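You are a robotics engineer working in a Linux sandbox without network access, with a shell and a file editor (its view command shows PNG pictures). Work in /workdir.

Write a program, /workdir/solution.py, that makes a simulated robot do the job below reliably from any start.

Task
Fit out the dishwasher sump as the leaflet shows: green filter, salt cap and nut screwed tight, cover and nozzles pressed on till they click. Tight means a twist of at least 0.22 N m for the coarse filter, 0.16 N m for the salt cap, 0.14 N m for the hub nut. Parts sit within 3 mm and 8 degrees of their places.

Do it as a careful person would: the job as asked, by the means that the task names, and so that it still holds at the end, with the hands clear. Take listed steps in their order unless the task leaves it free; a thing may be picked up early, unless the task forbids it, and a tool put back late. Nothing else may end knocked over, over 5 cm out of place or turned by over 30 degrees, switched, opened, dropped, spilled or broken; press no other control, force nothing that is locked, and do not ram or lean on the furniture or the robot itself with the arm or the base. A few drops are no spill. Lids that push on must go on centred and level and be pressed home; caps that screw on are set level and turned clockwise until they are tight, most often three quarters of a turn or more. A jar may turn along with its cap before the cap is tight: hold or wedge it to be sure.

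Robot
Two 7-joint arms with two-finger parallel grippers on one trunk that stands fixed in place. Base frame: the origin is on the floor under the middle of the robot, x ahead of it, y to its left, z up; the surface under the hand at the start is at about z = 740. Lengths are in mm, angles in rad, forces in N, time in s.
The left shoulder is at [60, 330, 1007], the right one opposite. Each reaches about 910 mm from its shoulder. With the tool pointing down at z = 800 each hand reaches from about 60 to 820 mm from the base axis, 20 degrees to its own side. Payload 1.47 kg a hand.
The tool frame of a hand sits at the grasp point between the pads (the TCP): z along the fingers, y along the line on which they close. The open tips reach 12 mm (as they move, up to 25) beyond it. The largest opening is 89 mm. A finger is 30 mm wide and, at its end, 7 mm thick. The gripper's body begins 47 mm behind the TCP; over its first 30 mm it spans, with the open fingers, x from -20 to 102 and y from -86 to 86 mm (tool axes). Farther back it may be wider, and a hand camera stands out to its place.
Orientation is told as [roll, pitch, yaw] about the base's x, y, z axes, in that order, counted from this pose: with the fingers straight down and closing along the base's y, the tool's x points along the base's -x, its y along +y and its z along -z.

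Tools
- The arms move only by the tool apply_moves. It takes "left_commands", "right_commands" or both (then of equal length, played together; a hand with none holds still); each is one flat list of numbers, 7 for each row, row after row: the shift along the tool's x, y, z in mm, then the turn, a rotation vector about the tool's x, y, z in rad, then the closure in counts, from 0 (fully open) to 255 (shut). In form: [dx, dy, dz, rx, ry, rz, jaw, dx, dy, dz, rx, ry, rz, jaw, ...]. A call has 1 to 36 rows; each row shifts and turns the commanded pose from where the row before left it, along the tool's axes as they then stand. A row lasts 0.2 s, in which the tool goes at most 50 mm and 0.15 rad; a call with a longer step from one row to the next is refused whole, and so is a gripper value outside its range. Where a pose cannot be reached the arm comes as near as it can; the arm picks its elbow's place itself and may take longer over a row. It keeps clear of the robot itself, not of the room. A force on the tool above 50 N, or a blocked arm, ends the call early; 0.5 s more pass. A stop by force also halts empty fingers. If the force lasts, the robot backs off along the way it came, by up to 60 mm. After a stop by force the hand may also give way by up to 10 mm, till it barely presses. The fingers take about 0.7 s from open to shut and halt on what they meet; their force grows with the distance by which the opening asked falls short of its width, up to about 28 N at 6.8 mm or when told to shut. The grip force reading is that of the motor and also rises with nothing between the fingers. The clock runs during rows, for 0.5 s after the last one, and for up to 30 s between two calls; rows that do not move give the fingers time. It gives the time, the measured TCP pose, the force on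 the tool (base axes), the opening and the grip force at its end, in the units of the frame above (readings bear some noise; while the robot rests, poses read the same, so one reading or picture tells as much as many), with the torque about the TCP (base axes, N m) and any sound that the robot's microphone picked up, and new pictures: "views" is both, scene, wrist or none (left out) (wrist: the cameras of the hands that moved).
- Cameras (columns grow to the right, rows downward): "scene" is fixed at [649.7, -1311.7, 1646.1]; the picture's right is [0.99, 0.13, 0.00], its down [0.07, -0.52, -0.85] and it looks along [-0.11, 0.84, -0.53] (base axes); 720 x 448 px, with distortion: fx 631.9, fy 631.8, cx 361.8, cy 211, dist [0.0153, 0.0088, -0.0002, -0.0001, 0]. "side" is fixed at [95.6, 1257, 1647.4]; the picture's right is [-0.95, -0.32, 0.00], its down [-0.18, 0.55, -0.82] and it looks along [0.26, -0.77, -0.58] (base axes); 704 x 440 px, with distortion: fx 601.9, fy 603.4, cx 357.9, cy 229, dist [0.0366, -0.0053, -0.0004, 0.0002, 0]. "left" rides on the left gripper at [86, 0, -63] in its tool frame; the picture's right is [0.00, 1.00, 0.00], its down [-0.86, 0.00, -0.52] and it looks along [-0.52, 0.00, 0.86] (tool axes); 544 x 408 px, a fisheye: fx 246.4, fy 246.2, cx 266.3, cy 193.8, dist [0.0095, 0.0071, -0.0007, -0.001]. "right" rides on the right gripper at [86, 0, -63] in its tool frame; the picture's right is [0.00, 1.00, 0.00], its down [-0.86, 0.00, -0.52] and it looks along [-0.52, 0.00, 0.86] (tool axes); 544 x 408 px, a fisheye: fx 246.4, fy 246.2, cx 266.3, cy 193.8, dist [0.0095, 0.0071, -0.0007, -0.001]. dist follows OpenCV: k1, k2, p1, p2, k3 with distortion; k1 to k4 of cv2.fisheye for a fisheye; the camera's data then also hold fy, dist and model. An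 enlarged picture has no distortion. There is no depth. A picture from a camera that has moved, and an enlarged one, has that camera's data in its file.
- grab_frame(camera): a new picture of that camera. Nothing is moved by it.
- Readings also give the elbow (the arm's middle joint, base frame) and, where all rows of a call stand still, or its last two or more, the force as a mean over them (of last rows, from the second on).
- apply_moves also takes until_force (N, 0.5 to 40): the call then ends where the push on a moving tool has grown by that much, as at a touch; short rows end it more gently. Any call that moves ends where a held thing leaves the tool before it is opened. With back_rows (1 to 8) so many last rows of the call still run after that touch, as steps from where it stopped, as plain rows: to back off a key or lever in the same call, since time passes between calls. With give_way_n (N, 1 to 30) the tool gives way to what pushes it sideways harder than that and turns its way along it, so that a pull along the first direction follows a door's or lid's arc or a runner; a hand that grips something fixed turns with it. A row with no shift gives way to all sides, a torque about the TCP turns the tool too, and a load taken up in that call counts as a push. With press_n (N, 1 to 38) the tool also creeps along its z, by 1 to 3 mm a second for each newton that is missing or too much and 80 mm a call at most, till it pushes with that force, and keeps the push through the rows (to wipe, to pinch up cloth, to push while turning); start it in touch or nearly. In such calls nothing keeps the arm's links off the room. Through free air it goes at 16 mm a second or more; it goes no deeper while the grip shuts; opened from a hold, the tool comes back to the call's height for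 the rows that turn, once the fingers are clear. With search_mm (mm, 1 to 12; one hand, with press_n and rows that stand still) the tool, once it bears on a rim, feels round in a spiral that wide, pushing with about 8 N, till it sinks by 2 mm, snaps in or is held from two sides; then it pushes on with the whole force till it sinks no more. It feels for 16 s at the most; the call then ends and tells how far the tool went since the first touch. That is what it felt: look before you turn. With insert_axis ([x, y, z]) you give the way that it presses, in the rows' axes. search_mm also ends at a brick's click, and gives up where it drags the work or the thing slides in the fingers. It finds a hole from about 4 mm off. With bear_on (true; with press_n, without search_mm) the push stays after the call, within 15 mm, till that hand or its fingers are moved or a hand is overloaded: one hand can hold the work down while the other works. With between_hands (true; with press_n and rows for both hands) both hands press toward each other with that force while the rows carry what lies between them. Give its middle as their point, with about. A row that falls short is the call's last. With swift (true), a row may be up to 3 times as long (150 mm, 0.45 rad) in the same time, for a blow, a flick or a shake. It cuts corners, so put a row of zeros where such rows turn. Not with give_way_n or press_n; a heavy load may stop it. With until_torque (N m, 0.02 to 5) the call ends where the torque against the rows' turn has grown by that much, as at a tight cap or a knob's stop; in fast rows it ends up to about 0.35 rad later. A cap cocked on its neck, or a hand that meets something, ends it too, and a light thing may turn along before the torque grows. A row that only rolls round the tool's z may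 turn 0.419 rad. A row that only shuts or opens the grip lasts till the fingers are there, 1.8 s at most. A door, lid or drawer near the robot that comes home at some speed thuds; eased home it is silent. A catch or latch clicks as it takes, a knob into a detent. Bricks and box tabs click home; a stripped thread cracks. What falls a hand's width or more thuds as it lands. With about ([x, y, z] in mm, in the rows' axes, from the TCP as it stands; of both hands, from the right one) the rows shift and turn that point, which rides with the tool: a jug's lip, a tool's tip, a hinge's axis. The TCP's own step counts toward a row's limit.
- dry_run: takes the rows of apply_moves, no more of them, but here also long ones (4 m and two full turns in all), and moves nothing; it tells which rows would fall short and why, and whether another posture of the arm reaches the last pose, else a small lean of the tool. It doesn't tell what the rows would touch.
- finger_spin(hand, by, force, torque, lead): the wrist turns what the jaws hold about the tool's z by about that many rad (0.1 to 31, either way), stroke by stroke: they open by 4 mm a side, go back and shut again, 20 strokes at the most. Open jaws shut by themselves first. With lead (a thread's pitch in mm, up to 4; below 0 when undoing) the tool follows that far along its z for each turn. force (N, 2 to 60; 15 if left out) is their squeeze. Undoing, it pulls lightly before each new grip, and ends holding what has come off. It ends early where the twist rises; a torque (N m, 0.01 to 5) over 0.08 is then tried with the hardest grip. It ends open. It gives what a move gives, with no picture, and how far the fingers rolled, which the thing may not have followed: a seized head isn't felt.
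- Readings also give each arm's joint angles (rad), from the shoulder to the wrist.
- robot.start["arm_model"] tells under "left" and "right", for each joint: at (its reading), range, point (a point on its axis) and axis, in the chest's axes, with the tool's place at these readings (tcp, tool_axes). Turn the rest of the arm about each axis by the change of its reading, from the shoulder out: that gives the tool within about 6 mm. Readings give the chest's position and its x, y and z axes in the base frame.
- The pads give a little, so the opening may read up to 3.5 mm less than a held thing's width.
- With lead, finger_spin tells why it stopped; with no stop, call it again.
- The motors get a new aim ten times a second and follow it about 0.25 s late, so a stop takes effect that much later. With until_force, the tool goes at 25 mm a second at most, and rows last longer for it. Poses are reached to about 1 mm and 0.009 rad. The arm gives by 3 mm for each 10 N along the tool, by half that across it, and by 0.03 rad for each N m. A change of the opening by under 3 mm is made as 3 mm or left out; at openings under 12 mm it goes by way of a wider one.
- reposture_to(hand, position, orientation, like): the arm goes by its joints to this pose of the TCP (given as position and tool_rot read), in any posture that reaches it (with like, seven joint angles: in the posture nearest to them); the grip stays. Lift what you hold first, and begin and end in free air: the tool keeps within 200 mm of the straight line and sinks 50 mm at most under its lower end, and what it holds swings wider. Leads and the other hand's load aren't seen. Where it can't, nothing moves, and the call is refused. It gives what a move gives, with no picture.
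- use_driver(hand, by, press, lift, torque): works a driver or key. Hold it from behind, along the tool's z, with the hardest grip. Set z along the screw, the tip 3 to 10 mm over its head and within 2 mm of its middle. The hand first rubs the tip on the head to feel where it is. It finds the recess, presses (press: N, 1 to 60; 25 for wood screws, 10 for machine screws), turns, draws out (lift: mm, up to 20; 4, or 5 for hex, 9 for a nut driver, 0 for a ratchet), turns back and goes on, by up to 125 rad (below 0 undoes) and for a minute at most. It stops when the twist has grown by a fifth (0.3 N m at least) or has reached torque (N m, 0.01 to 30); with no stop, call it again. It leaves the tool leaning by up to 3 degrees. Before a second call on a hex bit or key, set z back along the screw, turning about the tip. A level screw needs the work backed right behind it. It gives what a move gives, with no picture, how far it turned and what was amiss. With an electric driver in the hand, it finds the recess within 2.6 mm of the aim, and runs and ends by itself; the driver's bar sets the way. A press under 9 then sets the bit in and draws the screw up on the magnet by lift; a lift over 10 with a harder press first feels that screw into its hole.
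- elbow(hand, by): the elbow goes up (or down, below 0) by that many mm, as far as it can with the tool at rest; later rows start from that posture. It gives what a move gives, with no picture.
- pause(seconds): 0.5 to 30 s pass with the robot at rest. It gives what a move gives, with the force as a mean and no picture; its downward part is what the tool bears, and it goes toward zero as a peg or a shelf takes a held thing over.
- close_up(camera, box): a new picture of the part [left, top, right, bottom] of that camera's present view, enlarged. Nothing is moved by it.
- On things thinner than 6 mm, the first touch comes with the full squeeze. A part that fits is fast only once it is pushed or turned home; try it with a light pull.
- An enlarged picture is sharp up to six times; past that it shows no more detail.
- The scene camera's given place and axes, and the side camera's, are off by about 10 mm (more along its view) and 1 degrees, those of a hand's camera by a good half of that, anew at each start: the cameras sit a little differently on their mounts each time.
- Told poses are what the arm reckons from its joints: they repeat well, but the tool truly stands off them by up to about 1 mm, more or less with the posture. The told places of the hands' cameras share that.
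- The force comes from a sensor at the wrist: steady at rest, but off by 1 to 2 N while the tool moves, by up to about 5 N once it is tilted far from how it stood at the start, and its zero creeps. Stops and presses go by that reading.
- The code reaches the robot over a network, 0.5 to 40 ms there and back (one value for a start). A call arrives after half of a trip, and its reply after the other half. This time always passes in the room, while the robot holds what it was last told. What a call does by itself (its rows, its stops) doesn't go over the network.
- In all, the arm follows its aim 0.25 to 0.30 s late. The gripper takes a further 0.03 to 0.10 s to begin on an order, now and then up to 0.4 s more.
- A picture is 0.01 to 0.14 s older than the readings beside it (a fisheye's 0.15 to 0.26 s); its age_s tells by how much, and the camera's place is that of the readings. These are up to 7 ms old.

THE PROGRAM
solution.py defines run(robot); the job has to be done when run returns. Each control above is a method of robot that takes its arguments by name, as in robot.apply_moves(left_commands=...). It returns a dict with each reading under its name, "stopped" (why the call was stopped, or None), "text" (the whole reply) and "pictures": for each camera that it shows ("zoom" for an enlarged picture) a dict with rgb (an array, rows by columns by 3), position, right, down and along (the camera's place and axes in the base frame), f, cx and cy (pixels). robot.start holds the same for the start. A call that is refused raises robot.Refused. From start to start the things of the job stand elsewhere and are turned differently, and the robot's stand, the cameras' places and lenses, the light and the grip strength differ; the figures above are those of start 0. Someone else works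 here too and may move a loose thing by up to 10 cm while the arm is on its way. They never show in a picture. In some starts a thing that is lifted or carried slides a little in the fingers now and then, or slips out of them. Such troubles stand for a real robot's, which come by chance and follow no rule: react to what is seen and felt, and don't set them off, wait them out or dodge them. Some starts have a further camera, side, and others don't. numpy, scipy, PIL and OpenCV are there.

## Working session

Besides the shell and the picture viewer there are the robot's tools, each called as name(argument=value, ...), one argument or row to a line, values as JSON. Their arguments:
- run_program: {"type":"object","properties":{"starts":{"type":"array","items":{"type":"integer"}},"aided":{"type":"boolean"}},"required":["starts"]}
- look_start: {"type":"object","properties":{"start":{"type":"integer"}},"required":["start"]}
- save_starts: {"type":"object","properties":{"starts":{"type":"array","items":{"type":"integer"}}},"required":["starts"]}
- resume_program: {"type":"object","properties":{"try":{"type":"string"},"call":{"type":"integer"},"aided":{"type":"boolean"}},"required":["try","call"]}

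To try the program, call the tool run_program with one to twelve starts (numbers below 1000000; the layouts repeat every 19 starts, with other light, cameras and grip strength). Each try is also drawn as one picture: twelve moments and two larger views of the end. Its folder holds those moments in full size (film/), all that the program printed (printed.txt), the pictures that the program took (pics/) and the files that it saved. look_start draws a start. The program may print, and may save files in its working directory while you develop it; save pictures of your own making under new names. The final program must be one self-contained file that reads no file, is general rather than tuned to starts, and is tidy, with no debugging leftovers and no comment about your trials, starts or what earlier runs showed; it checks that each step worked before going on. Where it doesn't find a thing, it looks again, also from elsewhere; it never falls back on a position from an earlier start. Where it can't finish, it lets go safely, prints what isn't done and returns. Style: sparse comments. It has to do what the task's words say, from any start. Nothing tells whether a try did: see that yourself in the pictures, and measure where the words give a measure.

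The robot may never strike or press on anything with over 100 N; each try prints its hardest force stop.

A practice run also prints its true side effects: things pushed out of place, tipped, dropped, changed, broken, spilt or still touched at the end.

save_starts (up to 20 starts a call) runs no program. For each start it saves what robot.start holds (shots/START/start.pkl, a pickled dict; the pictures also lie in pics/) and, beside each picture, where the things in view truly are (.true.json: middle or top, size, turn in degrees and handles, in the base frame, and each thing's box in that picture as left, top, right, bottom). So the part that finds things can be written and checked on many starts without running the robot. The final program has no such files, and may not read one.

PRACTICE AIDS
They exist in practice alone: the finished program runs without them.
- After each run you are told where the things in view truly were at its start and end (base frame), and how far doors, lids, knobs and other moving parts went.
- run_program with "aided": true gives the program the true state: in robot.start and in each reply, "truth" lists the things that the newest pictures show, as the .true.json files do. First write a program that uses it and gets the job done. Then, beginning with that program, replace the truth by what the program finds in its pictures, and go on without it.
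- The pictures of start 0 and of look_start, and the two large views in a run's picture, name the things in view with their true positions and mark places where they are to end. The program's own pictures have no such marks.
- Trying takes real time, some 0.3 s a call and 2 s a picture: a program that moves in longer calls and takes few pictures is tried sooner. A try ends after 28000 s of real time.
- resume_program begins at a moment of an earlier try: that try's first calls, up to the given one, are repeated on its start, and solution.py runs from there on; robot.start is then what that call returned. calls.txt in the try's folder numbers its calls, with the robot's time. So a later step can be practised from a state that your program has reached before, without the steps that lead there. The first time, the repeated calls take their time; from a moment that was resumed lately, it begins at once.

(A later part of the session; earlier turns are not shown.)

```bash
cd /workdir; cat > solution.py <<'E'
import numpy as np
def run(robot):
    r=robot.close_up(camera="side", box=[140,75,330,255])
    print(r['text'])
    print({k:v for k,v in r['pictures']['zoom'].items() if k!='rgb'}, r['pictures']['zoom']['rgb'].shape)
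    r=robot.close_up(camera="right", box=[210,250,400,400])
    print({k:v for k,v in r['pictures']['zoom'].items() if k!='rgb'}, r['pictures']['zoom']['rgb'].shape)
    r=robot.close_up(camera="side", box=[280,170,400,280])
    r=robot.close_up(camera="side", box=[190,240,400,400])
    r=robot.close_up(camera="scene", box=[290,230,450,370])
    r=robot.close_up(camera="scene", box=[330,170,450,270])
    r=robot.close_up(camera="right", box=[280,120,460,270])
    r=robot.close_up(camera="right", box=[130,80,310,230])
    r=robot.close_up(camera="left", box=[250,150,440,280])
E
python3 - <<'E'
import json,glob
for s in range(19):
    th={}
    L=[]
    for c in ['scene','side','left','right']:
        try: t=json.load(open(f'shots/{s}/pics/000_{c}.true.json'))
        except: continue
        for x in t['things']:
            k=(x['name'],tuple(x['centre']))
            th[k]=x
    print('---',s)
    for k,x in sorted(th.items()):
        print('  ',x['name'],x['centre'],x['size'],x['yaw'],x['tilt'],x['foot_top_z'], {a:b for a,b in x.items() if a not in('name','centre','size','yaw','tilt','foot_top_z','box')} or '')
E
```

```text
--- 0
   bearing ring [524.0, -235.0, 757.0] [32.0, 32.0, 5.0] -94.0 0 [755.0, 760.0] 
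   check valve [649.0, 221.0, 754.0] [26.0, 26.0, 28.0] 51.0 0 [740.0, 768.0] 
   coarse filter [499.0, 429.0, 778.0] [55.0, 55.0, 60.0] -89.0 0 [748.0, 808.0] 
   dishwasher sump [515.0, 110.0, 805.0] [246.0, 200.0, 131.0] -90.0 0 [740.0, 871.0] 
   fine filter [508.0, 548.0, 778.0] [62.0, 62.0, 60.0] -13.0 0 [748.0, 808.0] 
   hub nut [650.0, -142.0, 756.0] [30.0, 30.0, 17.0] -112.0 0 [748.0, 765.0] 
   orange nozzle [352.0, -96.0, 749.0] [18.0, 18.0, 22.0] 29.0 90 [737.0, 761.0] 
   pump cover [529.0, 288.0, 757.0] [47.0, 47.0, 25.0] 19.0 12 [739.0, 776.0] 
   pump impeller [676.0, 383.0, 758.0] [32.0, 32.0, 20.0] 147.0 0 [748.0, 768.0] 
   salt cap [351.0, 430.0, 756.0] [57.0, 57.0, 18.0] 144.0 14 [737.0, 774.0] 
   sieve plate [626.0, 493.0, 764.0] [120.0, 92.0, 18.0] -82.0 0 [755.0, 773.0] 
   spare spray arm [539.0, -348.0, 756.0] [298.0, 45.0, 16.0] 16.0 0 [748.0, 764.0] 
   teal nozzle [378.0, -37.0, 749.0] [18.0, 18.0, 22.0] 153.0 90 [738.0, 760.0] 
   teal nozzle [444.0, -60.0, 749.0] [18.0, 18.0, 22.0] 103.0 90 [738.0, 760.0] 
   teal nozzle [498.0, -159.0, 757.0] [18.0, 18.0, 22.0] -150.0 90 [748.0, 766.0] 
   teal nozzle [526.0, -45.0, 749.0] [18.0, 18.0, 22.0] -3.0 90 [739.0, 759.0] 
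--- 1
   bearing ring [510.0, -305.0, 757.0] [32.0, 32.0, 5.0] -90.0 0 [755.0, 760.0] 
   check valve [316.0, 219.0, 754.0] [26.0, 26.0, 28.0] -4.0 0 [740.0, 768.0] 
   coarse filter [494.0, 294.0, 778.0] [55.0, 55.0, 60.0] -87.0 0 [748.0, 808.0] 
   dishwasher sump [488.0, 20.0, 805.0] [246.0, 200.0, 131.0] -91.0 0 [740.0, 871.0] 
   fine filter [394.0, 247.0, 778.0] [62.0, 62.0, 60.0] 5.0 0 [748.0, 808.0] 
   hub nut [312.0, -202.0, 748.0] [30.0, 30.0, 17.0] -100.0 0 [740.0, 757.0] 
   orange nozzle [312.0, -133.0, 749.0] [18.0, 18.0, 22.0] -83.0 90 [738.0, 760.0] 
   pump cover [589.0, 205.0, 760.0] [47.0, 47.0, 25.0] 10.0 0 [748.0, 773.0] 
   pump impeller [499.0, 473.0, 750.0] [32.0, 32.0, 20.0] 22.0 0 [740.0, 760.0] 
   salt cap [388.0, 395.0, 757.0] [57.0, 57.0, 18.0] 161.0 0 [748.0, 766.0] 
   sieve plate [716.0, 309.0, 754.0] [120.0, 92.0, 18.0] 23.0 4 [740.0, 768.0] 
   spare spray arm [529.0, -436.0, 756.0] [298.0, 45.0, 16.0] 169.0 0 [748.0, 764.0] 
   teal nozzle [433.0, -150.0, 749.0] [18.0, 18.0, 22.0] 131.0 90 [738.0, 760.0] 
   teal nozzle [453.0, -190.0, 757.0] [18.0, 18.0, 22.0] -99.0 90 [748.0, 766.0] 
   teal nozzle [596.0, -200.0, 757.0] [18.0, 18.0, 22.0] -145.0 90 [748.0, 766.0] 
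   teal nozzle [650.0, -91.0, 749.0] [18.0, 18.0, 22.0] -58.0 90 [739.0, 759.0] 
--- 2
   bearing ring [527.0, -281.0, 757.0] [32.0, 32.0, 5.0] -92.0 0 [755.0, 760.0] 
   check valve [519.0, 244.0, 751.0] [26.0, 26.0, 28.0] -120.0 114 [731.0, 770.0] 
   coarse filter [483.0, 396.0, 778.0] [55.0, 55.0, 60.0] -93.0 0 [748.0, 808.0] 
   dishwasher sump [502.0, 75.0, 805.0] [246.0, 200.0, 131.0] -95.0 0 [740.0, 871.0] 
   fine filter [437.0, 527.0, 778.0] [62.0, 62.0, 60.0] 109.0 0 [748.0, 808.0] 
   hub nut [346.0, 25.0, 748.0] [30.0, 30.0, 17.0] 36.0 0 [740.0, 757.0] 
   orange nozzle [577.0, -104.0, 749.0] [18.0, 18.0, 22.0] -76.0 90 [738.0, 760.0] 
   pump cover [655.0, 287.0, 760.0] [47.0, 47.0, 25.0] -167.0 0 [748.0, 773.0] 
   pump impeller [325.0, 299.0, 754.0] [32.0, 32.0, 20.0] 98.0 18 [739.0, 770.0] 
   salt cap [357.0, 437.0, 757.0] [57.0, 57.0, 18.0] -37.0 0 [748.0, 766.0] 
   sieve plate [656.0, 440.0, 761.0] [120.0, 92.0, 18.0] -40.0 9 [740.0, 781.0] 
   spare spray arm [585.0, -438.0, 753.0] [298.0, 45.0, 16.0] 169.0 8 [738.0, 768.0] 
   teal nozzle [319.0, -375.0, 749.0] [18.0, 18.0, 22.0] 102.0 90 [738.0, 759.0] 
   teal nozzle [505.0, -209.0, 757.0] [18.0, 18.0, 22.0] -102.0 90 [748.0, 766.0] 
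   teal nozzle [585.0, -221.0, 757.0] [18.0, 18.0, 22.0] -125.0 90 [748.0, 766.0] 
   teal nozzle [595.0, -304.0, 757.0] [18.0, 18.0, 22.0] -7.0 90 [748.0, 766.0] 
--- 3
   bearing ring [460.0, -255.0, 757.0] [32.0, 32.0, 5.0] -90.0 0 [755.0, 760.0] 
   check valve [264.0, 424.0, 751.0] [26.0, 26.0, 28.0] 103.0 114 [730.0, 772.0] 
   coarse filter [481.0, 332.0, 778.0] [55.0, 55.0, 60.0] -167.0 0 [748.0, 808.0] 
   dishwasher sump [480.0, 80.0, 805.0] [246.0, 200.0, 131.0] -89.0 0 [740.0, 871.0] 
   fine filter [424.0, 529.0, 774.0] [62.0, 62.0, 60.0] 32.0 11 [737.0, 812.0] 
   hub nut [466.0, -95.0, 748.0] [30.0, 30.0, 17.0] -76.0 0 [740.0, 757.0] 
   orange nozzle [315.0, -136.0, 757.0] [18.0, 18.0, 22.0] -107.0 90 [745.0, 769.0] 
   pump cover [312.0, 294.0, 760.0] [47.0, 47.0, 25.0] 70.0 0 [748.0, 773.0] 
   pump impeller [312.0, 81.0, 750.0] [32.0, 32.0, 20.0] 27.0 0 [740.0, 760.0] 
   salt cap [308.0, 182.0, 749.0] [57.0, 57.0, 18.0] -163.0 0 [740.0, 758.0] 
   sieve plate [555.0, 519.0, 757.0] [120.0, 92.0, 18.0] 163.0 7 [740.0, 774.0] 
   spare spray arm [455.0, -413.0, 755.0] [298.0, 45.0, 16.0] -42.0 4 [740.0, 770.0] 
   teal nozzle [282.0, -33.0, 749.0] [18.0, 18.0, 22.0] 29.0 90 [738.0, 760.0] 
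   teal nozzle [315.0, 18.0, 749.0] [18.0, 18.0, 22.0] -29.0 90 [738.0, 760.0] 
   teal nozzle [509.0, -224.0, 757.0] [18.0, 18.0, 22.0] -168.0 90 [747.0, 767.0] 
   teal nozzle [592.0, -50.0, 749.0] [18.0, 18.0, 22.0] 86.0 90 [737.0, 761.0] 
--- 4
   bearing ring [630.0, -395.0, 757.0] [32.0, 32.0, 5.0] -90.0 0 [755.0, 760.0] 
   check valve [468.0, -29.0, 754.0] [26.0, 26.0, 28.0] -166.0 0 [740.0, 768.0] 
   coarse filter [598.0, 220.0, 778.0] [55.0, 55.0, 60.0] 70.0 0 [748.0, 808.0] 
   dishwasher sump [648.0, -87.0, 805.0] [246.0, 200.0, 131.0] 177.0 0 [740.0, 871.0] 
   fine filter [573.0, 345.0, 778.0] [62.0, 62.0, 60.0] 39.0 0 [748.0, 808.0] 
   hub nut [475.0, -576.0, 748.0] [30.0, 30.0, 17.0] 154.0 0 [740.0, 757.0] 
   orange nozzle [444.0, -237.0, 749.0] [18.0, 18.0, 22.0] 27.0 90 [738.0, 760.0] 
   pump cover [439.0, 64.0, 752.0] [47.0, 47.0, 25.0] -15.0 0 [740.0, 765.0] 
   pump impeller [439.0, 283.0, 755.0] [32.0, 32.0, 20.0] -3.0 19 [739.0, 770.0] 
   salt cap [695.0, 352.0, 754.0] [57.0, 57.0, 18.0] 46.0 9 [738.0, 769.0] 
   sieve plate [713.0, 146.0, 761.0] [120.0, 92.0, 18.0] -13.0 5 [748.0, 774.0] 
   spare spray arm [619.0, -485.0, 756.0] [298.0, 45.0, 16.0] 0.0 0 [748.0, 764.0] 
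   teal nozzle [413.0, -145.0, 749.0] [18.0, 18.0, 22.0] -10.0 90 [740.0, 758.0] 
   teal nozzle [441.0, -100.0, 749.0] [18.0, 18.0, 22.0] 92.0 90 [738.0, 760.0] 
   teal nozzle [483.0, -74.0, 749.0] [18.0, 18.0, 22.0] -167.0 90 [739.0, 760.0] 
   teal nozzle [654.0, -279.0, 757.0] [18.0, 18.0, 22.0] -154.0 90 [748.0, 766.0] 
--- 5
   bearing ring [418.0, -443.0, 757.0] [32.0, 32.0, 5.0] -89.0 0 [755.0, 760.0] 
   check valve [468.0, -234.0, 754.0] [26.0, 26.0, 28.0] 6.0 0 [740.0, 768.0] 
   coarse filter [354.0, 244.0, 778.0] [55.0, 55.0, 60.0] -20.0 0 [748.0, 808.0] 
   dishwasher sump [399.0, -78.0, 805.0] [246.0, 200.0, 131.0] -90.0 0 [740.0, 871.0] 
   fine filter [419.0, 428.0, 770.0] [62.0, 62.0, 60.0] 2.0 0 [740.0, 800.0] 
   hub nut [258.0, -307.0, 753.0] [30.0, 30.0, 17.0] 127.0 18 [738.0, 767.0] 
   orange nozzle [244.0, -201.0, 749.0] [18.0, 18.0, 22.0] 161.0 90 [738.0, 760.0] 
   pump cover [296.0, 165.0, 760.0] [47.0, 47.0, 25.0] 19.0 0 [748.0, 773.0] 
   pump impeller [576.0, -69.0, 750.0] [32.0, 32.0, 20.0] 153.0 0 [740.0, 760.0] 
   salt cap [263.0, 361.0, 757.0] [57.0, 57.0, 18.0] 174.0 0 [748.0, 766.0] 
   sieve plate [582.0, 319.0, 759.0] [120.0, 92.0, 18.0] 35.0 9 [740.0, 779.0] 
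   spare spray arm [396.0, -612.0, 753.0] [298.0, 45.0, 16.0] -166.0 6 [739.0, 766.0] 
   teal nozzle [212.0, -366.0, 749.0] [18.0, 18.0, 22.0] 141.0 90 [736.0, 761.0] 
   teal nozzle [267.0, -102.0, 749.0] [18.0, 18.0, 22.0] 8.0 90 [740.0, 758.0] 
   teal nozzle [361.0, -246.0, 749.0] [18.0, 18.0, 22.0] -1.0 90 [738.0, 760.0] 
   teal nozzle [418.0, -519.0, 757.0] [18.0, 18.0, 22.0] 48.0 90 [748.0, 766.0] 
--- 6
   bearing ring [427.0, -297.0, 757.0] [32.0, 32.0, 5.0] -89.0 0 [755.0, 760.0] 
   check valve [361.0, 217.0, 762.0] [26.0, 26.0, 28.0] 139.0 0 [748.0, 776.0] 
   coarse filter [381.0, 376.0, 778.0] [55.0, 55.0, 60.0] -53.0 0 [748.0, 808.0] 
   dishwasher sump [440.0, -11.0, 805.0] [246.0, 200.0, 131.0] 85.0 0 [740.0, 871.0] 
   fine filter [288.0, 180.0, 774.0] [62.0, 62.0, 60.0] 97.0 9 [739.0, 809.0] 
   hub nut [253.0, -5.0, 748.0] [30.0, 30.0, 17.0] -72.0 0 [740.0, 757.0] 
   orange nozzle [383.0, -237.0, 757.0] [18.0, 18.0, 22.0] -110.0 90 [748.0, 766.0] 
   pump cover [267.0, 67.0, 752.0] [47.0, 47.0, 25.0] -143.0 0 [740.0, 765.0] 
   pump impeller [471.0, 487.0, 756.0] [32.0, 32.0, 20.0] 67.0 24 [738.0, 773.0] 
   salt cap [240.0, 284.0, 757.0] [57.0, 57.0, 18.0] 134.0 0 [748.0, 766.0] 
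   sieve plate [492.0, 381.0, 764.0] [120.0, 92.0, 18.0] -87.0 0 [755.0, 773.0] 
   spare spray arm [373.0, -450.0, 755.0] [298.0, 45.0, 16.0] 142.0 4 [739.0, 770.0] 
   teal nozzle [263.0, -251.0, 757.0] [18.0, 18.0, 22.0] 159.0 90 [748.0, 766.0] 
   teal nozzle [314.0, -303.0, 757.0] [18.0, 18.0, 22.0] 48.0 90 [748.0, 766.0] 
   teal nozzle [479.0, -255.0, 757.0] [18.0, 18.0, 22.0] -118.0 90 [748.0, 766.0] 
   teal nozzle [520.0, -206.0, 757.0] [18.0, 18.0, 22.0] 162.0 90 [748.0, 766.0] 
--- 7
   bearing ring [610.0, -255.0, 757.0] [32.0, 32.0, 5.0] -90.0 0 [755.0, 760.0] 
   check valve [664.0, 232.0, 754.0] [26.0, 26.0, 28.0] 5.0 0 [740.0, 768.0] 
   coarse filter [587.0, 404.0, 778.0] [55.0, 55.0, 60.0] -96.0 0 [748.0, 808.0] 
   dishwasher sump [606.0, 50.0, 805.0] [246.0, 200.0, 131.0] 91.0 0 [740.0, 871.0] 
   fine filter [538.0, 539.0, 778.0] [62.0, 62.0, 60.0] -95.0 0 [748.0, 808.0] 
   hub nut [743.0, 118.0, 748.0] [30.0, 30.0, 17.0] -84.0 0 [740.0, 757.0] 
   orange nozzle [571.0, -439.0, 749.0] [18.0, 18.0, 22.0] 123.0 90 [738.0, 760.0] 
   pump cover [440.0, 449.0, 758.0] [47.0, 47.0, 25.0] -34.0 15 [738.0, 778.0] 
   pump impeller [595.0, 298.0, 758.0] [32.0, 32.0, 20.0] -17.0 0 [748.0, 768.0] 
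   salt cap [520.0, 336.0, 757.0] [57.0, 57.0, 18.0] 83.0 0 [748.0, 766.0] 
   sieve plate [705.0, 449.0, 764.0] [120.0, 92.0, 18.0] 76.0 0 [755.0, 773.0] 
   spare spray arm [671.0, -345.0, 756.0] [298.0, 45.0, 16.0] -6.0 0 [748.0, 764.0] 
   teal nozzle [403.0, -272.0, 749.0] [18.0, 18.0, 22.0] -180.0 90 [739.0, 760.0] 
   teal nozzle [523.0, -412.0, 749.0] [18.0, 18.0, 22.0] 103.0 90 [738.0, 760.0] 
   teal nozzle [608.0, -151.0, 757.0] [18.0, 18.0, 22.0] 148.0 90 [748.0, 766.0] 
   teal nozzle [744.0, -109.0, 749.0] [18.0, 18.0, 22.0] -14.0 90 [738.0, 760.0] 
--- 8
   bearing ring [463.0, -274.0, 757.0] [32.0, 32.0, 5.0] -87.0 0 [755.0, 760.0] 
   check valve [278.0, 89.0, 754.0] [26.0, 26.0, 28.0] -99.0 0 [740.0, 768.0] 
   coarse filter [430.0, 375.0, 778.0] [55.0, 55.0, 60.0] -90.0 0 [748.0, 808.0] 
   dishwasher sump [470.0, 61.0, 805.0] [246.0, 200.0, 131.0] -30.0 0 [740.0, 871.0] 
   fine filter [393.0, 577.0, 770.0] [62.0, 62.0, 60.0] -76.0 0 [740.0, 800.0] 
   hub nut [492.0, -164.0, 756.0] [30.0, 30.0, 17.0] 153.0 0 [748.0, 765.0] 
   orange nozzle [367.0, -142.0, 749.0] [18.0, 18.0, 22.0] 178.0 90 [738.0, 759.0] 
   pump cover [281.0, 257.0, 757.0] [47.0, 47.0, 25.0] -165.0 12 [739.0, 775.0] 
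   pump impeller [464.0, 265.0, 758.0] [32.0, 32.0, 20.0] 159.0 0 [748.0, 768.0] 
   salt cap [306.0, 480.0, 757.0] [57.0, 57.0, 18.0] -166.0 0 [748.0, 766.0] 
   sieve plate [656.0, 372.0, 754.0] [120.0, 92.0, 18.0] 54.0 4 [740.0, 768.0] 
   spare spray arm [442.0, -405.0, 756.0] [298.0, 45.0, 16.0] -7.0 0 [748.0, 764.0] 
   teal nozzle [257.0, -39.0, 749.0] [18.0, 18.0, 22.0] -32.0 90 [738.0, 760.0] 
   teal nozzle [258.0, -183.0, 749.0] [18.0, 18.0, 22.0] 26.0 90 [738.0, 760.0] 
   teal nozzle [264.0, -257.0, 749.0] [18.0, 18.0, 22.0] 123.0 90 [738.0, 759.0] 
   teal nozzle [343.0, -227.0, 757.0] [18.0, 18.0, 22.0] -162.0 90 [747.0, 767.0] 
--- 9
   bearing ring [525.0, -200.0, 757.0] [32.0, 32.0, 5.0] -90.0 0 [755.0, 760.0] 
   check valve [469.0, 315.0, 762.0] [26.0, 26.0, 28.0] -139.0 0 [748.0, 776.0] 
   coarse filter [443.0, 452.0, 778.0] [55.0, 55.0, 60.0] -94.0 0 [748.0, 808.0] 
   dishwasher sump [527.0, 148.0, 805.0] [246.0, 200.0, 131.0] -91.0 0 [740.0, 871.0] 
   fine filter [475.0, 576.0, 776.0] [62.0, 62.0, 60.0] 67.0 16 [736.0, 816.0] 
   hub nut [431.0, -24.0, 748.0] [30.0, 30.0, 17.0] 24.0 0 [740.0, 757.0] 
   orange nozzle [342.0, -202.0, 749.0] [18.0, 18.0, 22.0] 179.0 90 [740.0, 759.0] 
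   pump cover [380.0, 366.0, 760.0] [47.0, 47.0, 25.0] -145.0 0 [748.0, 773.0] 
   pump impeller [631.0, 321.0, 758.0] [32.0, 32.0, 20.0] -99.0 0 [748.0, 768.0] 
   salt cap [353.0, 479.0, 757.0] [57.0, 57.0, 18.0] 119.0 0 [748.0, 766.0] 
   sieve plate [677.0, 499.0, 757.0] [120.0, 92.0, 18.0] -97.0 10 [740.0, 774.0] 
   spare spray arm [602.0, -411.0, 748.0] [298.0, 45.0, 16.0] 169.0 0 [740.0, 756.0] 
   teal nozzle [365.0, 28.0, 749.0] [18.0, 18.0, 22.0] -92.0 90 [738.0, 760.0] 
   teal nozzle [367.0, 65.0, 749.0] [18.0, 18.0, 22.0] 112.0 90 [738.0, 760.0] 
   teal nozzle [448.0, -265.0, 757.0] [18.0, 18.0, 22.0] -157.0 90 [748.0, 766.0] 
   teal nozzle [488.0, -156.0, 757.0] [18.0, 18.0, 22.0] -171.0 90 [748.0, 766.0] 
--- 10
   bearing ring [481.0, -338.0, 757.0] [32.0, 32.0, 5.0] -89.0 0 [755.0, 760.0] 
   check valve [533.0, 177.0, 762.0] [26.0, 26.0, 28.0] 11.0 0 [748.0, 776.0] 
   coarse filter [419.0, 260.0, 778.0] [55.0, 55.0, 60.0] -93.0 0 [748.0, 808.0] 
   dishwasher sump [475.0, -26.0, 805.0] [246.0, 200.0, 131.0] -5.0 0 [740.0, 871.0] 
   fine filter [302.0, 412.0, 775.0] [62.0, 62.0, 60.0] 109.0 12 [738.0, 811.0] 
   hub nut [299.0, -156.0, 748.0] [30.0, 30.0, 17.0] -162.0 0 [740.0, 757.0] 
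   orange nozzle [573.0, -260.0, 757.0] [18.0, 18.0, 22.0] 19.0 90 [748.0, 766.0] 
   pump cover [569.0, 301.0, 760.0] [47.0, 47.0, 25.0] -149.0 0 [748.0, 773.0] 
   pump impeller [685.0, 193.0, 750.0] [32.0, 32.0, 20.0] 170.0 0 [740.0, 760.0] 
   salt cap [268.0, 262.0, 755.0] [57.0, 57.0, 18.0] 119.0 13 [737.0, 773.0] 
   sieve plate [441.0, 384.0, 757.0] [120.0, 92.0, 18.0] -29.0 0 [748.0, 766.0] 
   spare spray arm [471.0, -428.0, 756.0] [298.0, 45.0, 16.0] 1.0 0 [748.0, 764.0] 
   teal nozzle [291.0, -34.0, 749.0] [18.0, 18.0, 22.0] 122.0 90 [738.0, 760.0] 
   teal nozzle [439.0, -528.0, 749.0] [18.0, 18.0, 22.0] 61.0 90 [738.0, 760.0] 
   teal nozzle [546.0, -515.0, 749.0] [18.0, 18.0, 22.0] -16.0 90 [738.0, 759.0] 
   teal nozzle [561.0, -366.0, 757.0] [18.0, 18.0, 22.0] -124.0 90 [748.0, 766.0] 
--- 11
   bearing ring [531.0, -426.0, 757.0] [32.0, 32.0, 5.0] -89.0 0 [755.0, 760.0] 
   check valve [309.0, 334.0, 751.0] [26.0, 26.0, 28.0] 70.0 115 [728.0, 774.0] 
   coarse filter [498.0, 245.0, 778.0] [55.0, 55.0, 60.0] -99.0 0 [748.0, 808.0] 
   dishwasher sump [537.0, -77.0, 805.0] [246.0, 200.0, 131.0] -87.0 0 [740.0, 871.0] 
   fine filter [423.0, 424.0, 770.0] [62.0, 62.0, 60.0] -125.0 0 [740.0, 800.0] 
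   hub nut [465.0, -260.0, 748.0] [30.0, 30.0, 17.0] 93.0 0 [740.0, 757.0] 
   orange nozzle [386.0, -203.0, 749.0] [18.0, 18.0, 22.0] -105.0 90 [738.0, 760.0] 
   pump cover [587.0, 374.0, 758.0] [47.0, 47.0, 25.0] -111.0 13 [738.0, 777.0] 
   pump impeller [695.0, 170.0, 750.0] [32.0, 32.0, 20.0] 98.0 0 [740.0, 760.0] 
   salt cap [371.0, 189.0, 757.0] [57.0, 57.0, 18.0] -167.0 0 [748.0, 766.0] 
   sieve plate [600.0, 260.0, 764.0] [120.0, 92.0, 18.0] -90.0 0 [755.0, 773.0] 
   spare spray arm [562.0, -543.0, 756.0] [298.0, 45.0, 16.0] 172.0 0 [748.0, 764.0] 
   teal nozzle [323.0, -490.0, 749.0] [18.0, 18.0, 22.0] 102.0 90 [738.0, 760.0] 
   teal nozzle [332.0, -156.0, 749.0] [18.0, 18.0, 22.0] -180.0 90 [738.0, 760.0] 
   teal nozzle [560.0, -260.0, 749.0] [18.0, 18.0, 22.0] -37.0 90 [738.0, 760.0] 
   teal nozzle [603.0, -415.0, 757.0] [18.0, 18.0, 22.0] -12.0 90 [748.0, 766.0] 
--- 12
   bearing ring [513.0, -340.0, 757.0] [32.0, 32.0, 5.0] -94.0 0 [755.0, 760.0] 
   check valve [361.0, 36.0, 754.0] [26.0, 26.0, 28.0] 170.0 0 [740.0, 768.0] 
   coarse filter [501.0, 339.0, 778.0] [55.0, 55.0, 60.0] -99.0 0 [748.0, 808.0] 
   dishwasher sump [515.0, 10.0, 805.0] [246.0, 200.0, 131.0] -90.0 0 [740.0, 871.0] 
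   fine filter [484.0, 235.0, 778.0] [62.0, 62.0, 60.0] 120.0 0 [748.0, 808.0] 
   hub nut [655.0, 79.0, 748.0] [30.0, 30.0, 17.0] -48.0 0 [740.0, 757.0] 
   orange nozzle [364.0, -20.0, 749.0] [18.0, 18.0, 22.0] 21.0 90 [738.0, 760.0] 
   pump cover [366.0, 384.0, 760.0] [47.0, 47.0, 25.0] 69.0 0 [748.0, 773.0] 
   pump impeller [657.0, 137.0, 750.0] [32.0, 32.0, 20.0] -23.0 0 [740.0, 760.0] 
   salt cap [361.0, 493.0, 755.0] [57.0, 57.0, 18.0] 46.0 11 [738.0, 771.0] 
   sieve plate [626.0, 302.0, 761.0] [120.0, 92.0, 18.0] -88.0 10 [743.0, 779.0] 
   spare spray arm [495.0, -419.0, 756.0] [298.0, 45.0, 16.0] 169.0 0 [748.0, 764.0] 
   teal nozzle [359.0, -96.0, 749.0] [18.0, 18.0, 22.0] 121.0 90 [738.0, 760.0] 
   teal nozzle [410.0, -300.0, 757.0] [18.0, 18.0, 22.0] 134.0 90 [744.0, 770.0] 
   teal nozzle [516.0, -486.0, 749.0] [18.0, 18.0, 22.0] 93.0 90 [738.0, 759.0] 
   teal nozzle [605.0, -361.0, 757.0] [18.0, 18.0, 22.0] 14.0 90 [744.0, 770.0] 
--- 13
   bearing ring [610.0, -305.0, 757.0] [32.0, 32.0, 5.0] -90.0 0 [755.0, 760.0] 
   check valve [665.0, 307.0, 762.0] [26.0, 26.0, 28.0] 123.0 0 [748.0, 776.0] 
   coarse filter [613.0, 373.0, 778.0] [55.0, 55.0, 60.0] -92.0 0 [748.0, 808.0] 
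   dishwasher sump [600.0, -16.0, 805.0] [246.0, 200.0, 131.0] 14.0 0 [740.0, 871.0] 
   fine filter [604.0, 534.0, 774.0] [62.0, 62.0, 60.0] 160.0 10 [738.0, 810.0] 
   hub nut [697.0, -225.0, 756.0] [30.0, 30.0, 17.0] 109.0 0 [748.0, 765.0] 
   orange nozzle [624.0, -256.0, 757.0] [18.0, 18.0, 22.0] -25.0 90 [748.0, 766.0] 
   pump cover [641.0, 179.0, 752.0] [47.0, 47.0, 25.0] 52.0 0 [740.0, 765.0] 
   pump impeller [465.0, 155.0, 750.0] [32.0, 32.0, 20.0] 134.0 0 [740.0, 760.0] 
   salt cap [482.0, 390.0, 757.0] [57.0, 57.0, 18.0] -124.0 0 [748.0, 766.0] 
   sieve plate [754.0, 490.0, 759.0] [120.0, 92.0, 18.0] 28.0 7 [741.0, 776.0] 
   spare spray arm [547.0, -459.0, 754.0] [298.0, 45.0, 16.0] 166.0 7 [739.0, 769.0] 
   teal nozzle [428.0, 40.0, 749.0] [18.0, 18.0, 22.0] 83.0 90 [738.0, 760.0] 
   teal nozzle [483.0, -189.0, 757.0] [18.0, 18.0, 22.0] -155.0 90 [748.0, 766.0] 
   teal nozzle [519.0, -362.0, 757.0] [18.0, 18.0, 22.0] 50.0 90 [748.0, 766.0] 
   teal nozzle [637.0, -365.0, 757.0] [18.0, 18.0, 22.0] 137.0 90 [748.0, 766.0] 
--- 14
   bearing ring [508.0, -260.0, 757.0] [32.0, 32.0, 5.0] -89.0 0 [755.0, 760.0] 
   check valve [483.0, 282.0, 762.0] [26.0, 26.0, 28.0] 68.0 0 [748.0, 776.0] 
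   coarse filter [451.0, 379.0, 778.0] [55.0, 55.0, 60.0] -170.0 0 [748.0, 808.0] 
   dishwasher sump [464.0, 68.0, 805.0] [246.0, 200.0, 131.0] -123.0 0 [740.0, 871.0] 
   fine filter [481.0, 538.0, 776.0] [62.0, 62.0, 60.0] 14.0 16 [737.0, 815.0] 
   hub nut [620.0, -167.0, 756.0] [30.0, 30.0, 17.0] -79.0 0 [748.0, 765.0] 
   orange nozzle [312.0, -297.0, 749.0] [18.0, 18.0, 22.0] -31.0 90 [738.0, 759.0] 
   pump cover [620.0, 308.0, 760.0] [47.0, 47.0, 25.0] 134.0 0 [748.0, 773.0] 
   pump impeller [352.0, 459.0, 758.0] [32.0, 32.0, 20.0] 151.0 0 [748.0, 768.0] 
   salt cap [363.0, 341.0, 757.0] [57.0, 57.0, 18.0] -44.0 0 [748.0, 766.0] 
   sieve plate [648.0, 470.0, 760.0] [120.0, 92.0, 18.0] -131.0 8 [740.0, 780.0] 
   spare spray arm [588.0, -392.0, 756.0] [298.0, 45.0, 16.0] -5.0 0 [748.0, 764.0] 
   teal nozzle [400.0, -340.0, 757.0] [18.0, 18.0, 22.0] -93.0 90 [746.0, 767.0] 
   teal nozzle [467.0, -186.0, 757.0] [18.0, 18.0, 22.0] 62.0 90 [746.0, 767.0] 
   teal nozzle [474.0, -94.0, 749.0] [18.0, 18.0, 22.0] 145.0 90 [738.0, 759.0] 
   teal nozzle [496.0, -323.0, 757.0] [18.0, 18.0, 22.0] -15.0 90 [745.0, 769.0] 
--- 15
   bearing ring [507.0, -197.0, 757.0] [32.0, 32.0, 5.0] -88.0 0 [755.0, 760.0] 
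   check valve [647.0, 166.0, 754.0] [26.0, 26.0, 28.0] 161.0 0 [740.0, 768.0] 
   coarse filter [478.0, 419.0, 778.0] [55.0, 55.0, 60.0] -89.0 0 [748.0, 808.0] 
   dishwasher sump [515.0, 110.0, 805.0] [246.0, 200.0, 131.0] -90.0 0 [740.0, 871.0] 
   fine filter [316.0, 547.0, 774.0] [62.0, 62.0, 60.0] 86.0 10 [738.0, 810.0] 
   hub nut [335.0, -73.0, 753.0] [30.0, 30.0, 17.0] 88.0 22 [738.0, 769.0] 
   orange nozzle [558.0, -108.0, 757.0] [18.0, 18.0, 22.0] -9.0 90 [748.0, 766.0] 
   pump cover [469.0, 310.0, 760.0] [47.0, 47.0, 25.0] -81.0 0 [748.0, 773.0] 
   pump impeller [718.0, 425.0, 750.0] [32.0, 32.0, 20.0] 128.0 0 [740.0, 760.0] 
   salt cap [564.0, 370.0, 757.0] [57.0, 57.0, 18.0] 92.0 0 [748.0, 766.0] 
   sieve plate [520.0, 566.0, 756.0] [120.0, 92.0, 18.0] -88.0 6 [740.0, 772.0] 
   spare spray arm [563.0, -365.0, 754.0] [298.0, 45.0, 16.0] -137.0 3 [740.0, 768.0] 
   teal nozzle [327.0, -234.0, 749.0] [18.0, 18.0, 22.0] -43.0 90 [739.0, 759.0] 
   teal nozzle [365.0, 79.0, 749.0] [18.0, 18.0, 22.0] -162.0 90 [738.0, 760.0] 
   teal nozzle [387.0, 116.0, 749.0] [18.0, 18.0, 22.0] 72.0 90 [740.0, 758.0] 
   teal nozzle [512.0, -130.0, 757.0] [18.0, 18.0, 22.0] -132.0 90 [748.0, 766.0] 
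--- 16
   bearing ring [576.0, -421.0, 757.0] [32.0, 32.0, 5.0] -92.0 0 [755.0, 760.0] 
   check valve [738.0, 162.0, 754.0] [26.0, 26.0, 28.0] -77.0 0 [740.0, 768.0] 
   coarse filter [557.0, 247.0, 778.0] [55.0, 55.0, 60.0] 64.0 0 [748.0, 808.0] 
   dishwasher sump [589.0, -73.0, 805.0] [246.0, 200.0, 131.0] -112.0 0 [740.0, 871.0] 
   fine filter [399.0, 411.0, 775.0] [62.0, 62.0, 60.0] -85.0 12 [738.0, 812.0] 
   hub nut [399.0, -417.0, 754.0] [30.0, 30.0, 17.0] -78.0 26 [738.0, 770.0] 
   orange nozzle [388.0, -379.0, 749.0] [18.0, 18.0, 22.0] -115.0 64 [733.0, 765.0] 
   pump cover [409.0, 228.0, 760.0] [47.0, 47.0, 25.0] -48.0 0 [748.0, 773.0] 
   pump impeller [647.0, 227.0, 758.0] [32.0, 32.0, 20.0] 93.0 0 [748.0, 768.0] 
   salt cap [390.0, -62.0, 749.0] [57.0, 57.0, 18.0] -41.0 0 [740.0, 758.0] 
   sieve plate [567.0, 407.0, 756.0] [120.0, 92.0, 18.0] -161.0 6 [740.0, 771.0] 
   spare spray arm [563.0, -510.0, 756.0] [298.0, 45.0, 16.0] -2.0 0 [748.0, 764.0] 
   teal nozzle [406.0, -181.0, 749.0] [18.0, 18.0, 22.0] 84.0 90 [738.0, 760.0] 
   teal nozzle [467.0, -587.0, 749.0] [18.0, 18.0, 22.0] -41.0 90 [738.0, 759.0] 
   teal nozzle [472.0, -256.0, 749.0] [18.0, 18.0, 22.0] -112.0 90 [738.0, 760.0] 
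   teal nozzle [561.0, -261.0, 749.0] [18.0, 18.0, 22.0] -160.0 90 [739.0, 759.0] 
--- 17
   bearing ring [573.0, -359.0, 757.0] [32.0, 32.0, 5.0] -88.0 0 [755.0, 760.0] 
   check valve [712.0, -50.0, 754.0] [26.0, 26.0, 28.0] -129.0 0 [740.0, 768.0] 
   coarse filter [546.0, 246.0, 778.0] [55.0, 55.0, 60.0] -88.0 0 [748.0, 808.0] 
   dishwasher sump [560.0, -29.0, 805.0] [246.0, 200.0, 131.0] -91.0 0 [740.0, 871.0] 
   fine filter [456.0, 178.0, 778.0] [62.0, 62.0, 60.0] 121.0 0 [748.0, 808.0] 
   hub nut [651.0, -380.0, 756.0] [30.0, 30.0, 17.0] -30.0 0 [748.0, 765.0] 
   orange nozzle [684.0, -292.0, 757.0] [18.0, 18.0, 22.0] -19.0 90 [746.0, 767.0] 
   pump cover [576.0, 159.0, 760.0] [47.0, 47.0, 25.0] 95.0 0 [748.0, 773.0] 
   pump impeller [610.0, 479.0, 750.0] [32.0, 32.0, 20.0] -154.0 0 [740.0, 760.0] 
   salt cap [593.0, 387.0, 756.0] [57.0, 57.0, 18.0] 151.0 15 [737.0, 776.0] 
   sieve plate [767.0, 266.0, 754.0] [120.0, 92.0, 18.0] -159.0 4 [740.0, 768.0] 
   spare spray arm [622.0, -488.0, 756.0] [298.0, 45.0, 16.0] 178.0 0 [748.0, 764.0] 
   teal nozzle [414.0, -226.0, 749.0] [18.0, 18.0, 22.0] 10.0 90 [738.0, 760.0] 
   teal nozzle [422.0, -91.0, 749.0] [18.0, 18.0, 22.0] 76.0 90 [738.0, 760.0] 
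   teal nozzle [459.0, -402.0, 757.0] [18.0, 18.0, 22.0] -57.0 90 [745.0, 769.0] 
   teal nozzle [694.0, -123.0, 749.0] [18.0, 18.0, 22.0] 58.0 90 [738.0, 760.0] 
--- 18
   bearing ring [573.0, -345.0, 757.0] [32.0, 32.0, 5.0] -90.0 0 [755.0, 760.0] 
   check valve [348.0, 119.0, 754.0] [26.0, 26.0, 28.0] -82.0 0 [740.0, 768.0] 
   coarse filter [492.0, 308.0, 778.0] [55.0, 55.0, 60.0] 30.0 0 [748.0, 808.0] 
   dishwasher sump [598.0, -8.0, 805.0] [246.0, 200.0, 131.0] 89.0 0 [740.0, 871.0] 
   fine filter [466.0, 425.0, 775.0] [62.0, 62.0, 60.0] -101.0 14 [737.0, 813.0] 
   hub nut [522.0, -564.0, 748.0] [30.0, 30.0, 17.0] -63.0 0 [740.0, 757.0] 
   orange nozzle [692.0, -160.0, 749.0] [18.0, 18.0, 22.0] -1.0 90 [739.0, 759.0] 
   pump cover [762.0, 201.0, 752.0] [47.0, 47.0, 25.0] 154.0 0 [740.0, 765.0] 
   pump impeller [418.0, 249.0, 758.0] [32.0, 32.0, 20.0] -14.0 0 [748.0, 768.0] 
   salt cap [426.0, 11.0, 749.0] [57.0, 57.0, 18.0] 146.0 0 [740.0, 758.0] 
   sieve plate [620.0, 384.0, 760.0] [120.0, 92.0, 18.0] -115.0 7 [742.0, 778.0] 
   spare spray arm [563.0, -435.0, 756.0] [298.0, 45.0, 16.0] 0.0 0 [748.0, 764.0] 
   teal nozzle [380.0, -70.0, 749.0] [18.0, 18.0, 22.0] -61.0 90 [738.0, 760.0] 
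   teal nozzle [499.0, -175.0, 749.0] [18.0, 18.0, 22.0] 116.0 90 [738.0, 760.0] 
   teal nozzle [530.0, -509.0, 749.0] [18.0, 18.0, 22.0] -145.0 90 [738.0, 760.0] 
   teal nozzle [636.0, -357.0, 757.0] [18.0, 18.0, 22.0] -64.0 90 [748.0, 766.0] 
```

run_program(
  starts=[0],
)

```text
start 0: the program ran to its end; ended at 0 s after 9 calls; force stops 0; side effects: none; picture: runs/002_start0/film.png
truly, at the start (base frame, mm): dishwasher sump middle [515.0, 110.0, 805.0], turned -90.0 degrees; pump impeller middle [676.0, 383.0, 758.0], turned 147.0 degrees; check valve middle [649.0, 221.0, 754.0], turned 51.0 degrees; sieve plate middle [626.0, 493.0, 764.0], turned -82.0 degrees; fine filter middle [508.0, 548.0, 778.0], turned -13.0 degrees; bearing ring middle [524.0, -235.0, 757.0], turned -94.0 degrees; spare spray arm middle [539.0, -348.0, 756.0], turned 16.0 degrees; pump cover middle [529.0, 288.0, 757.0], turned 19.0 degrees; coarse filter middle [499.0, 429.0, 778.0], turned -89.0 degrees; salt cap middle [351.0, 430.0, 756.0], turned 144.0 degrees; hub nut middle [650.0, -142.0, 756.0], turned -112.0 degrees; orange nozzle middle [352.0, -96.0, 749.0], turned 29.0 degrees; teal nozzle middle [444.0, -60.0, 749.0], turned 103.0 degrees; teal nozzle middle [526.0, -45.0, 749.0], turned -3.0 degrees; teal nozzle middle [498.0, -159.0, 757.0], turned -150.0 degrees; teal nozzle middle [378.0, -37.0, 749.0], turned 153.0 degrees
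truly, at the end (base frame, mm): dishwasher sump middle [515.0, 110.0, 805.0], turned -90.0 degrees; pump impeller middle [676.0, 383.0, 758.0], turned 147.0 degrees; check valve middle [649.0, 221.0, 754.0], turned 51.0 degrees; sieve plate middle [626.0, 493.0, 764.0], turned -82.0 degrees; fine filter middle [508.0, 548.0, 778.0], turned -13.0 degrees; bearing ring middle [524.0, -235.0, 757.0], turned -94.0 degrees; spare spray arm middle [539.0, -348.0, 756.0], turned 16.0 degrees; pump cover middle [529.0, 288.0, 757.0], turned 19.0 degrees; coarse filter middle [499.0, 429.0, 778.0], turned -89.0 degrees; salt cap middle [351.0, 430.0, 756.0], turned 144.0 degrees; hub nut middle [650.0, -142.0, 756.0], turned -112.0 degrees; orange nozzle middle [352.0, -96.0, 749.0], turned 29.0 degrees; teal nozzle middle [444.0, -60.0, 749.0], turned 103.0 degrees; teal nozzle middle [526.0, -45.0, 749.0], turned -3.0 degrees; teal nozzle middle [498.0, -159.0, 757.0], turned -150.0 degrees; teal nozzle middle [378.0, -37.0, 749.0], turned 153.0 degrees
2.47 times; it has an f, cx and cy of its own
{'position': array([  95.6, 1257. , 1647.4]), 'right': array([-0.9484, -0.317 ,  0.    ]), 'down': array([-0.1832,  0.5481, -0.8161]), 'along': array([ 0.2587, -0.774 , -0.5779]), 'f': 1483.8, 'cx': 653.6, 'cy': 377.6, 'age_s': 0.045} (442, 704, 3)
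{'position': array([ 298.7,  -63.9, 1117.2]), 'right': array([-3.e-04,  1.e+00, -3.e-04]), 'down': array([8.554e-01, 4.000e-04, 5.180e-01]), 'along': array([ 0.518 , -0.    , -0.8554]), 'f': 484.8, 'cx': 147.7, 'cy': -90.7, 'age_s': 0.213} (544, 544, 3)
```

```bash
cd /workdir; ls -R runs/002_start0; cat runs/002_start0/calls.txt
```

```text
runs/002_start0:
calls.txt
film
film.png
pics
printed.txt
solution.py

runs/002_start0/film:
00_0s.png
01_0s.png
02_0s.png
03_0s.png
04_0s.png
05_0s.png
06_0s.png
07_0s.png
08_0s.png
09_0s.png
10_0s.png
11_0s.png

runs/002_start0/pics:
000_left.json
000_left.png
000_right.json
000_right.png
000_scene.json
000_scene.png
000_side.json
000_side.png
001_zoom.json
001_zoom.png
002_zoom.json
002_zoom.png
003_zoom.json
003_zoom.png
004_zoom.json
004_zoom.png
005_zoom.json
005_zoom.png
006_zoom.json
006_zoom.png
007_zoom.json
007_zoom.png
008_zoom.json
008_zoom.png
009_zoom.json
009_zoom.png
1 0.1 s close_up
2 0.1 s close_up
3 0.1 s close_up
4 0.2 s close_up
5 0.2 s close_up
6 0.3 s close_up
7 0.3 s close_up
8 0.4 s close_up
9 0.4 s close_up
```

View /workdir/runs/002_start0/film.png

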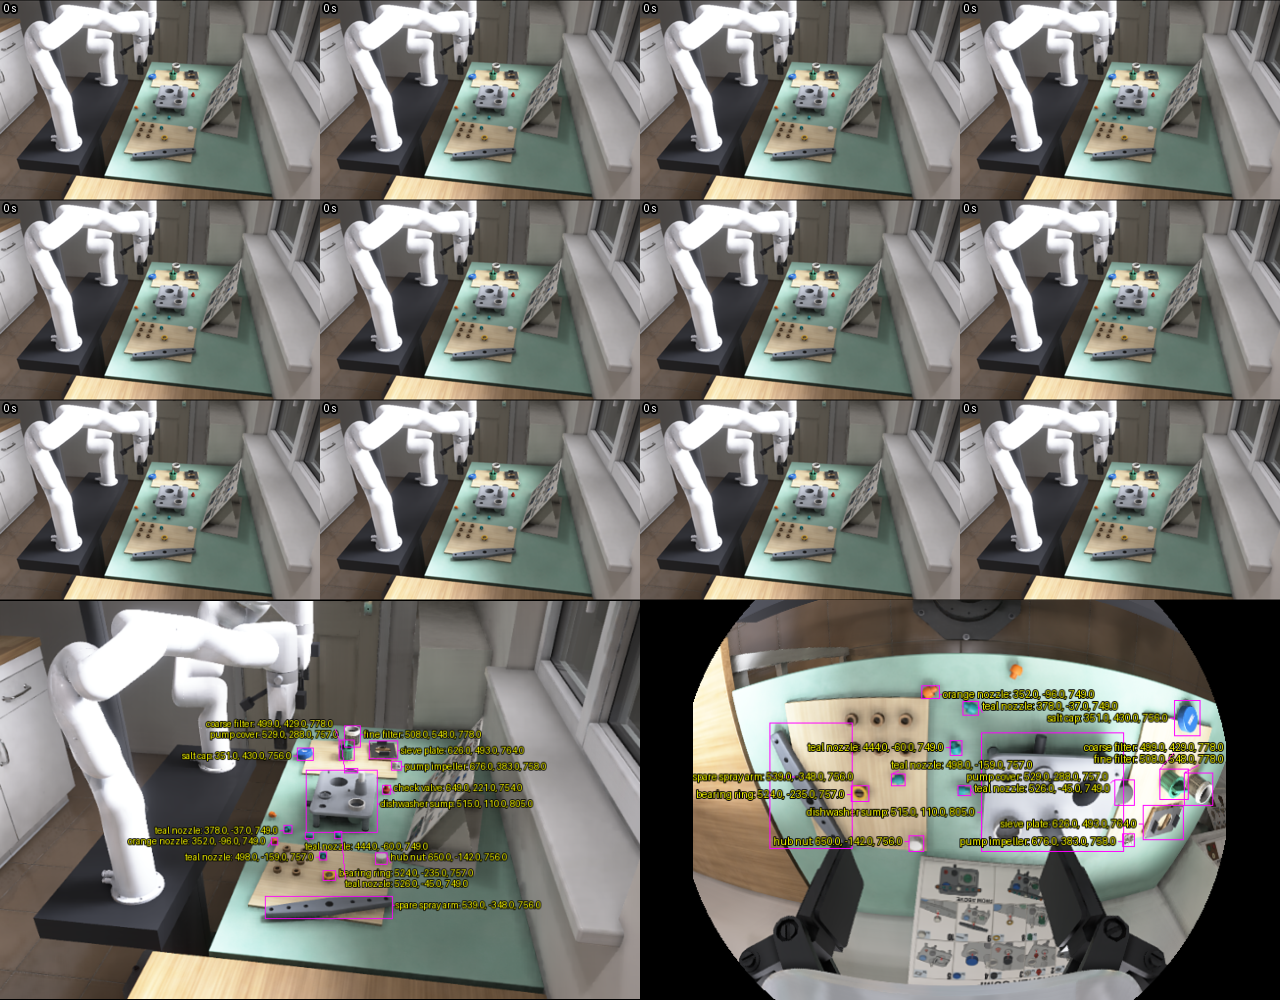

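View /workdir/runs/002_start0/pics/001_zoom.png

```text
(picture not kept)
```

View /workdir/runs/002_start0/pics/002_zoom.png

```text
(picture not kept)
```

View /workdir/runs/002_start0/pics/003_zoom.png

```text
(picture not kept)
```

View /workdir/runs/002_start0/pics/004_zoom.png

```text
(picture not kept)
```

View /workdir/runs/002_start0/pics/005_zoom.png

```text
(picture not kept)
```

```bash
mkdir -p /workdir/dev; cd /workdir; cat > dev/lib0.py <<'E'
import numpy as np, cv2, time
from scipy.spatial.transform import Rotation as Rot
R0=np.diag([-1.,1.,-1.])
def rpy2R(r): return Rot.from_euler('xyz',r).as_matrix()@R0
def R2rpy(R): return Rot.from_matrix(R@R0.T).as_euler('xyz')
def Rz(a): return Rot.from_euler('z',a).as_matrix()
def Ry(a): return Rot.from_euler('y',a).as_matrix()
def Rx(a): return Rot.from_euler('x',a).as_matrix()
class Bot:
    def __init__(s,robot):
        s.r=robot; s.last=robot.start; s.jaw={'left':0,'right':0}
        s.state=dict(robot.start)
    def upd(s,r):
        s.last=r; s.state.update(r); return r
    def pose(s,h):
        return np.array(s.state[h+'_position']),rpy2R(s.state[h+'_tool_rot'])
    def rows(s,p,R,p1,R1,jaw,step=45,ang=0.14,n=None):
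        rv=Rot.from_matrix(R.T@R1).as_rotvec()
        n=n or max(1,int(np.ceil(max(np.linalg.norm(p1-p)/step,np.linalg.norm(rv)/ang))))
        out=[]
        for i in range(n):
            Ri=R@Rot.from_rotvec(rv*i/n).as_matrix()
            out.append(list(Ri.T@(p1-p)/n)+list(rv/n)+[jaw])
        return out
    def move(s,h,p1,R1=None,jaw=None,views='none',step=45,**kw):
        p,R=s.pose(h)
        if R1 is None: R1=R
        if jaw is not None: s.jaw[h]=jaw
        rows=s.rows(p,R,np.array(p1,float),R1,s.jaw[h],step)
        while rows:
            part,rows=rows[:36],rows[36:]
            r=s.upd(s.r.apply_moves(**{h+'_commands':[float(x) for q in part for x in q]},views=views if not rows else 'none',**kw))
            if r['stopped']: break
        return r
CAM_P=np.array([86.,0,-63]); CAM_A=np.array([-0.518,0,0.8554])
E
cat dev/lib0.py > solution.py; cat >> solution.py <<'E'
def run(robot):
    b=Bot(robot)
    r=b.move('left',[372,400,1080])
    print(r['text'])
    R=Ry(-0.5)@R0
    r=b.move('right',[520,-20,1080],R,views='wrist')
    print(r['text'])
    print(r.keys())
    for box in ([180,60,290,150],[260,60,370,150],[180,130,290,220],[260,130,370,220],[180,200,290,290],[260,200,370,290]):
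        robot.close_up(camera='right',box=box)
E
```

```text
(no output)
```

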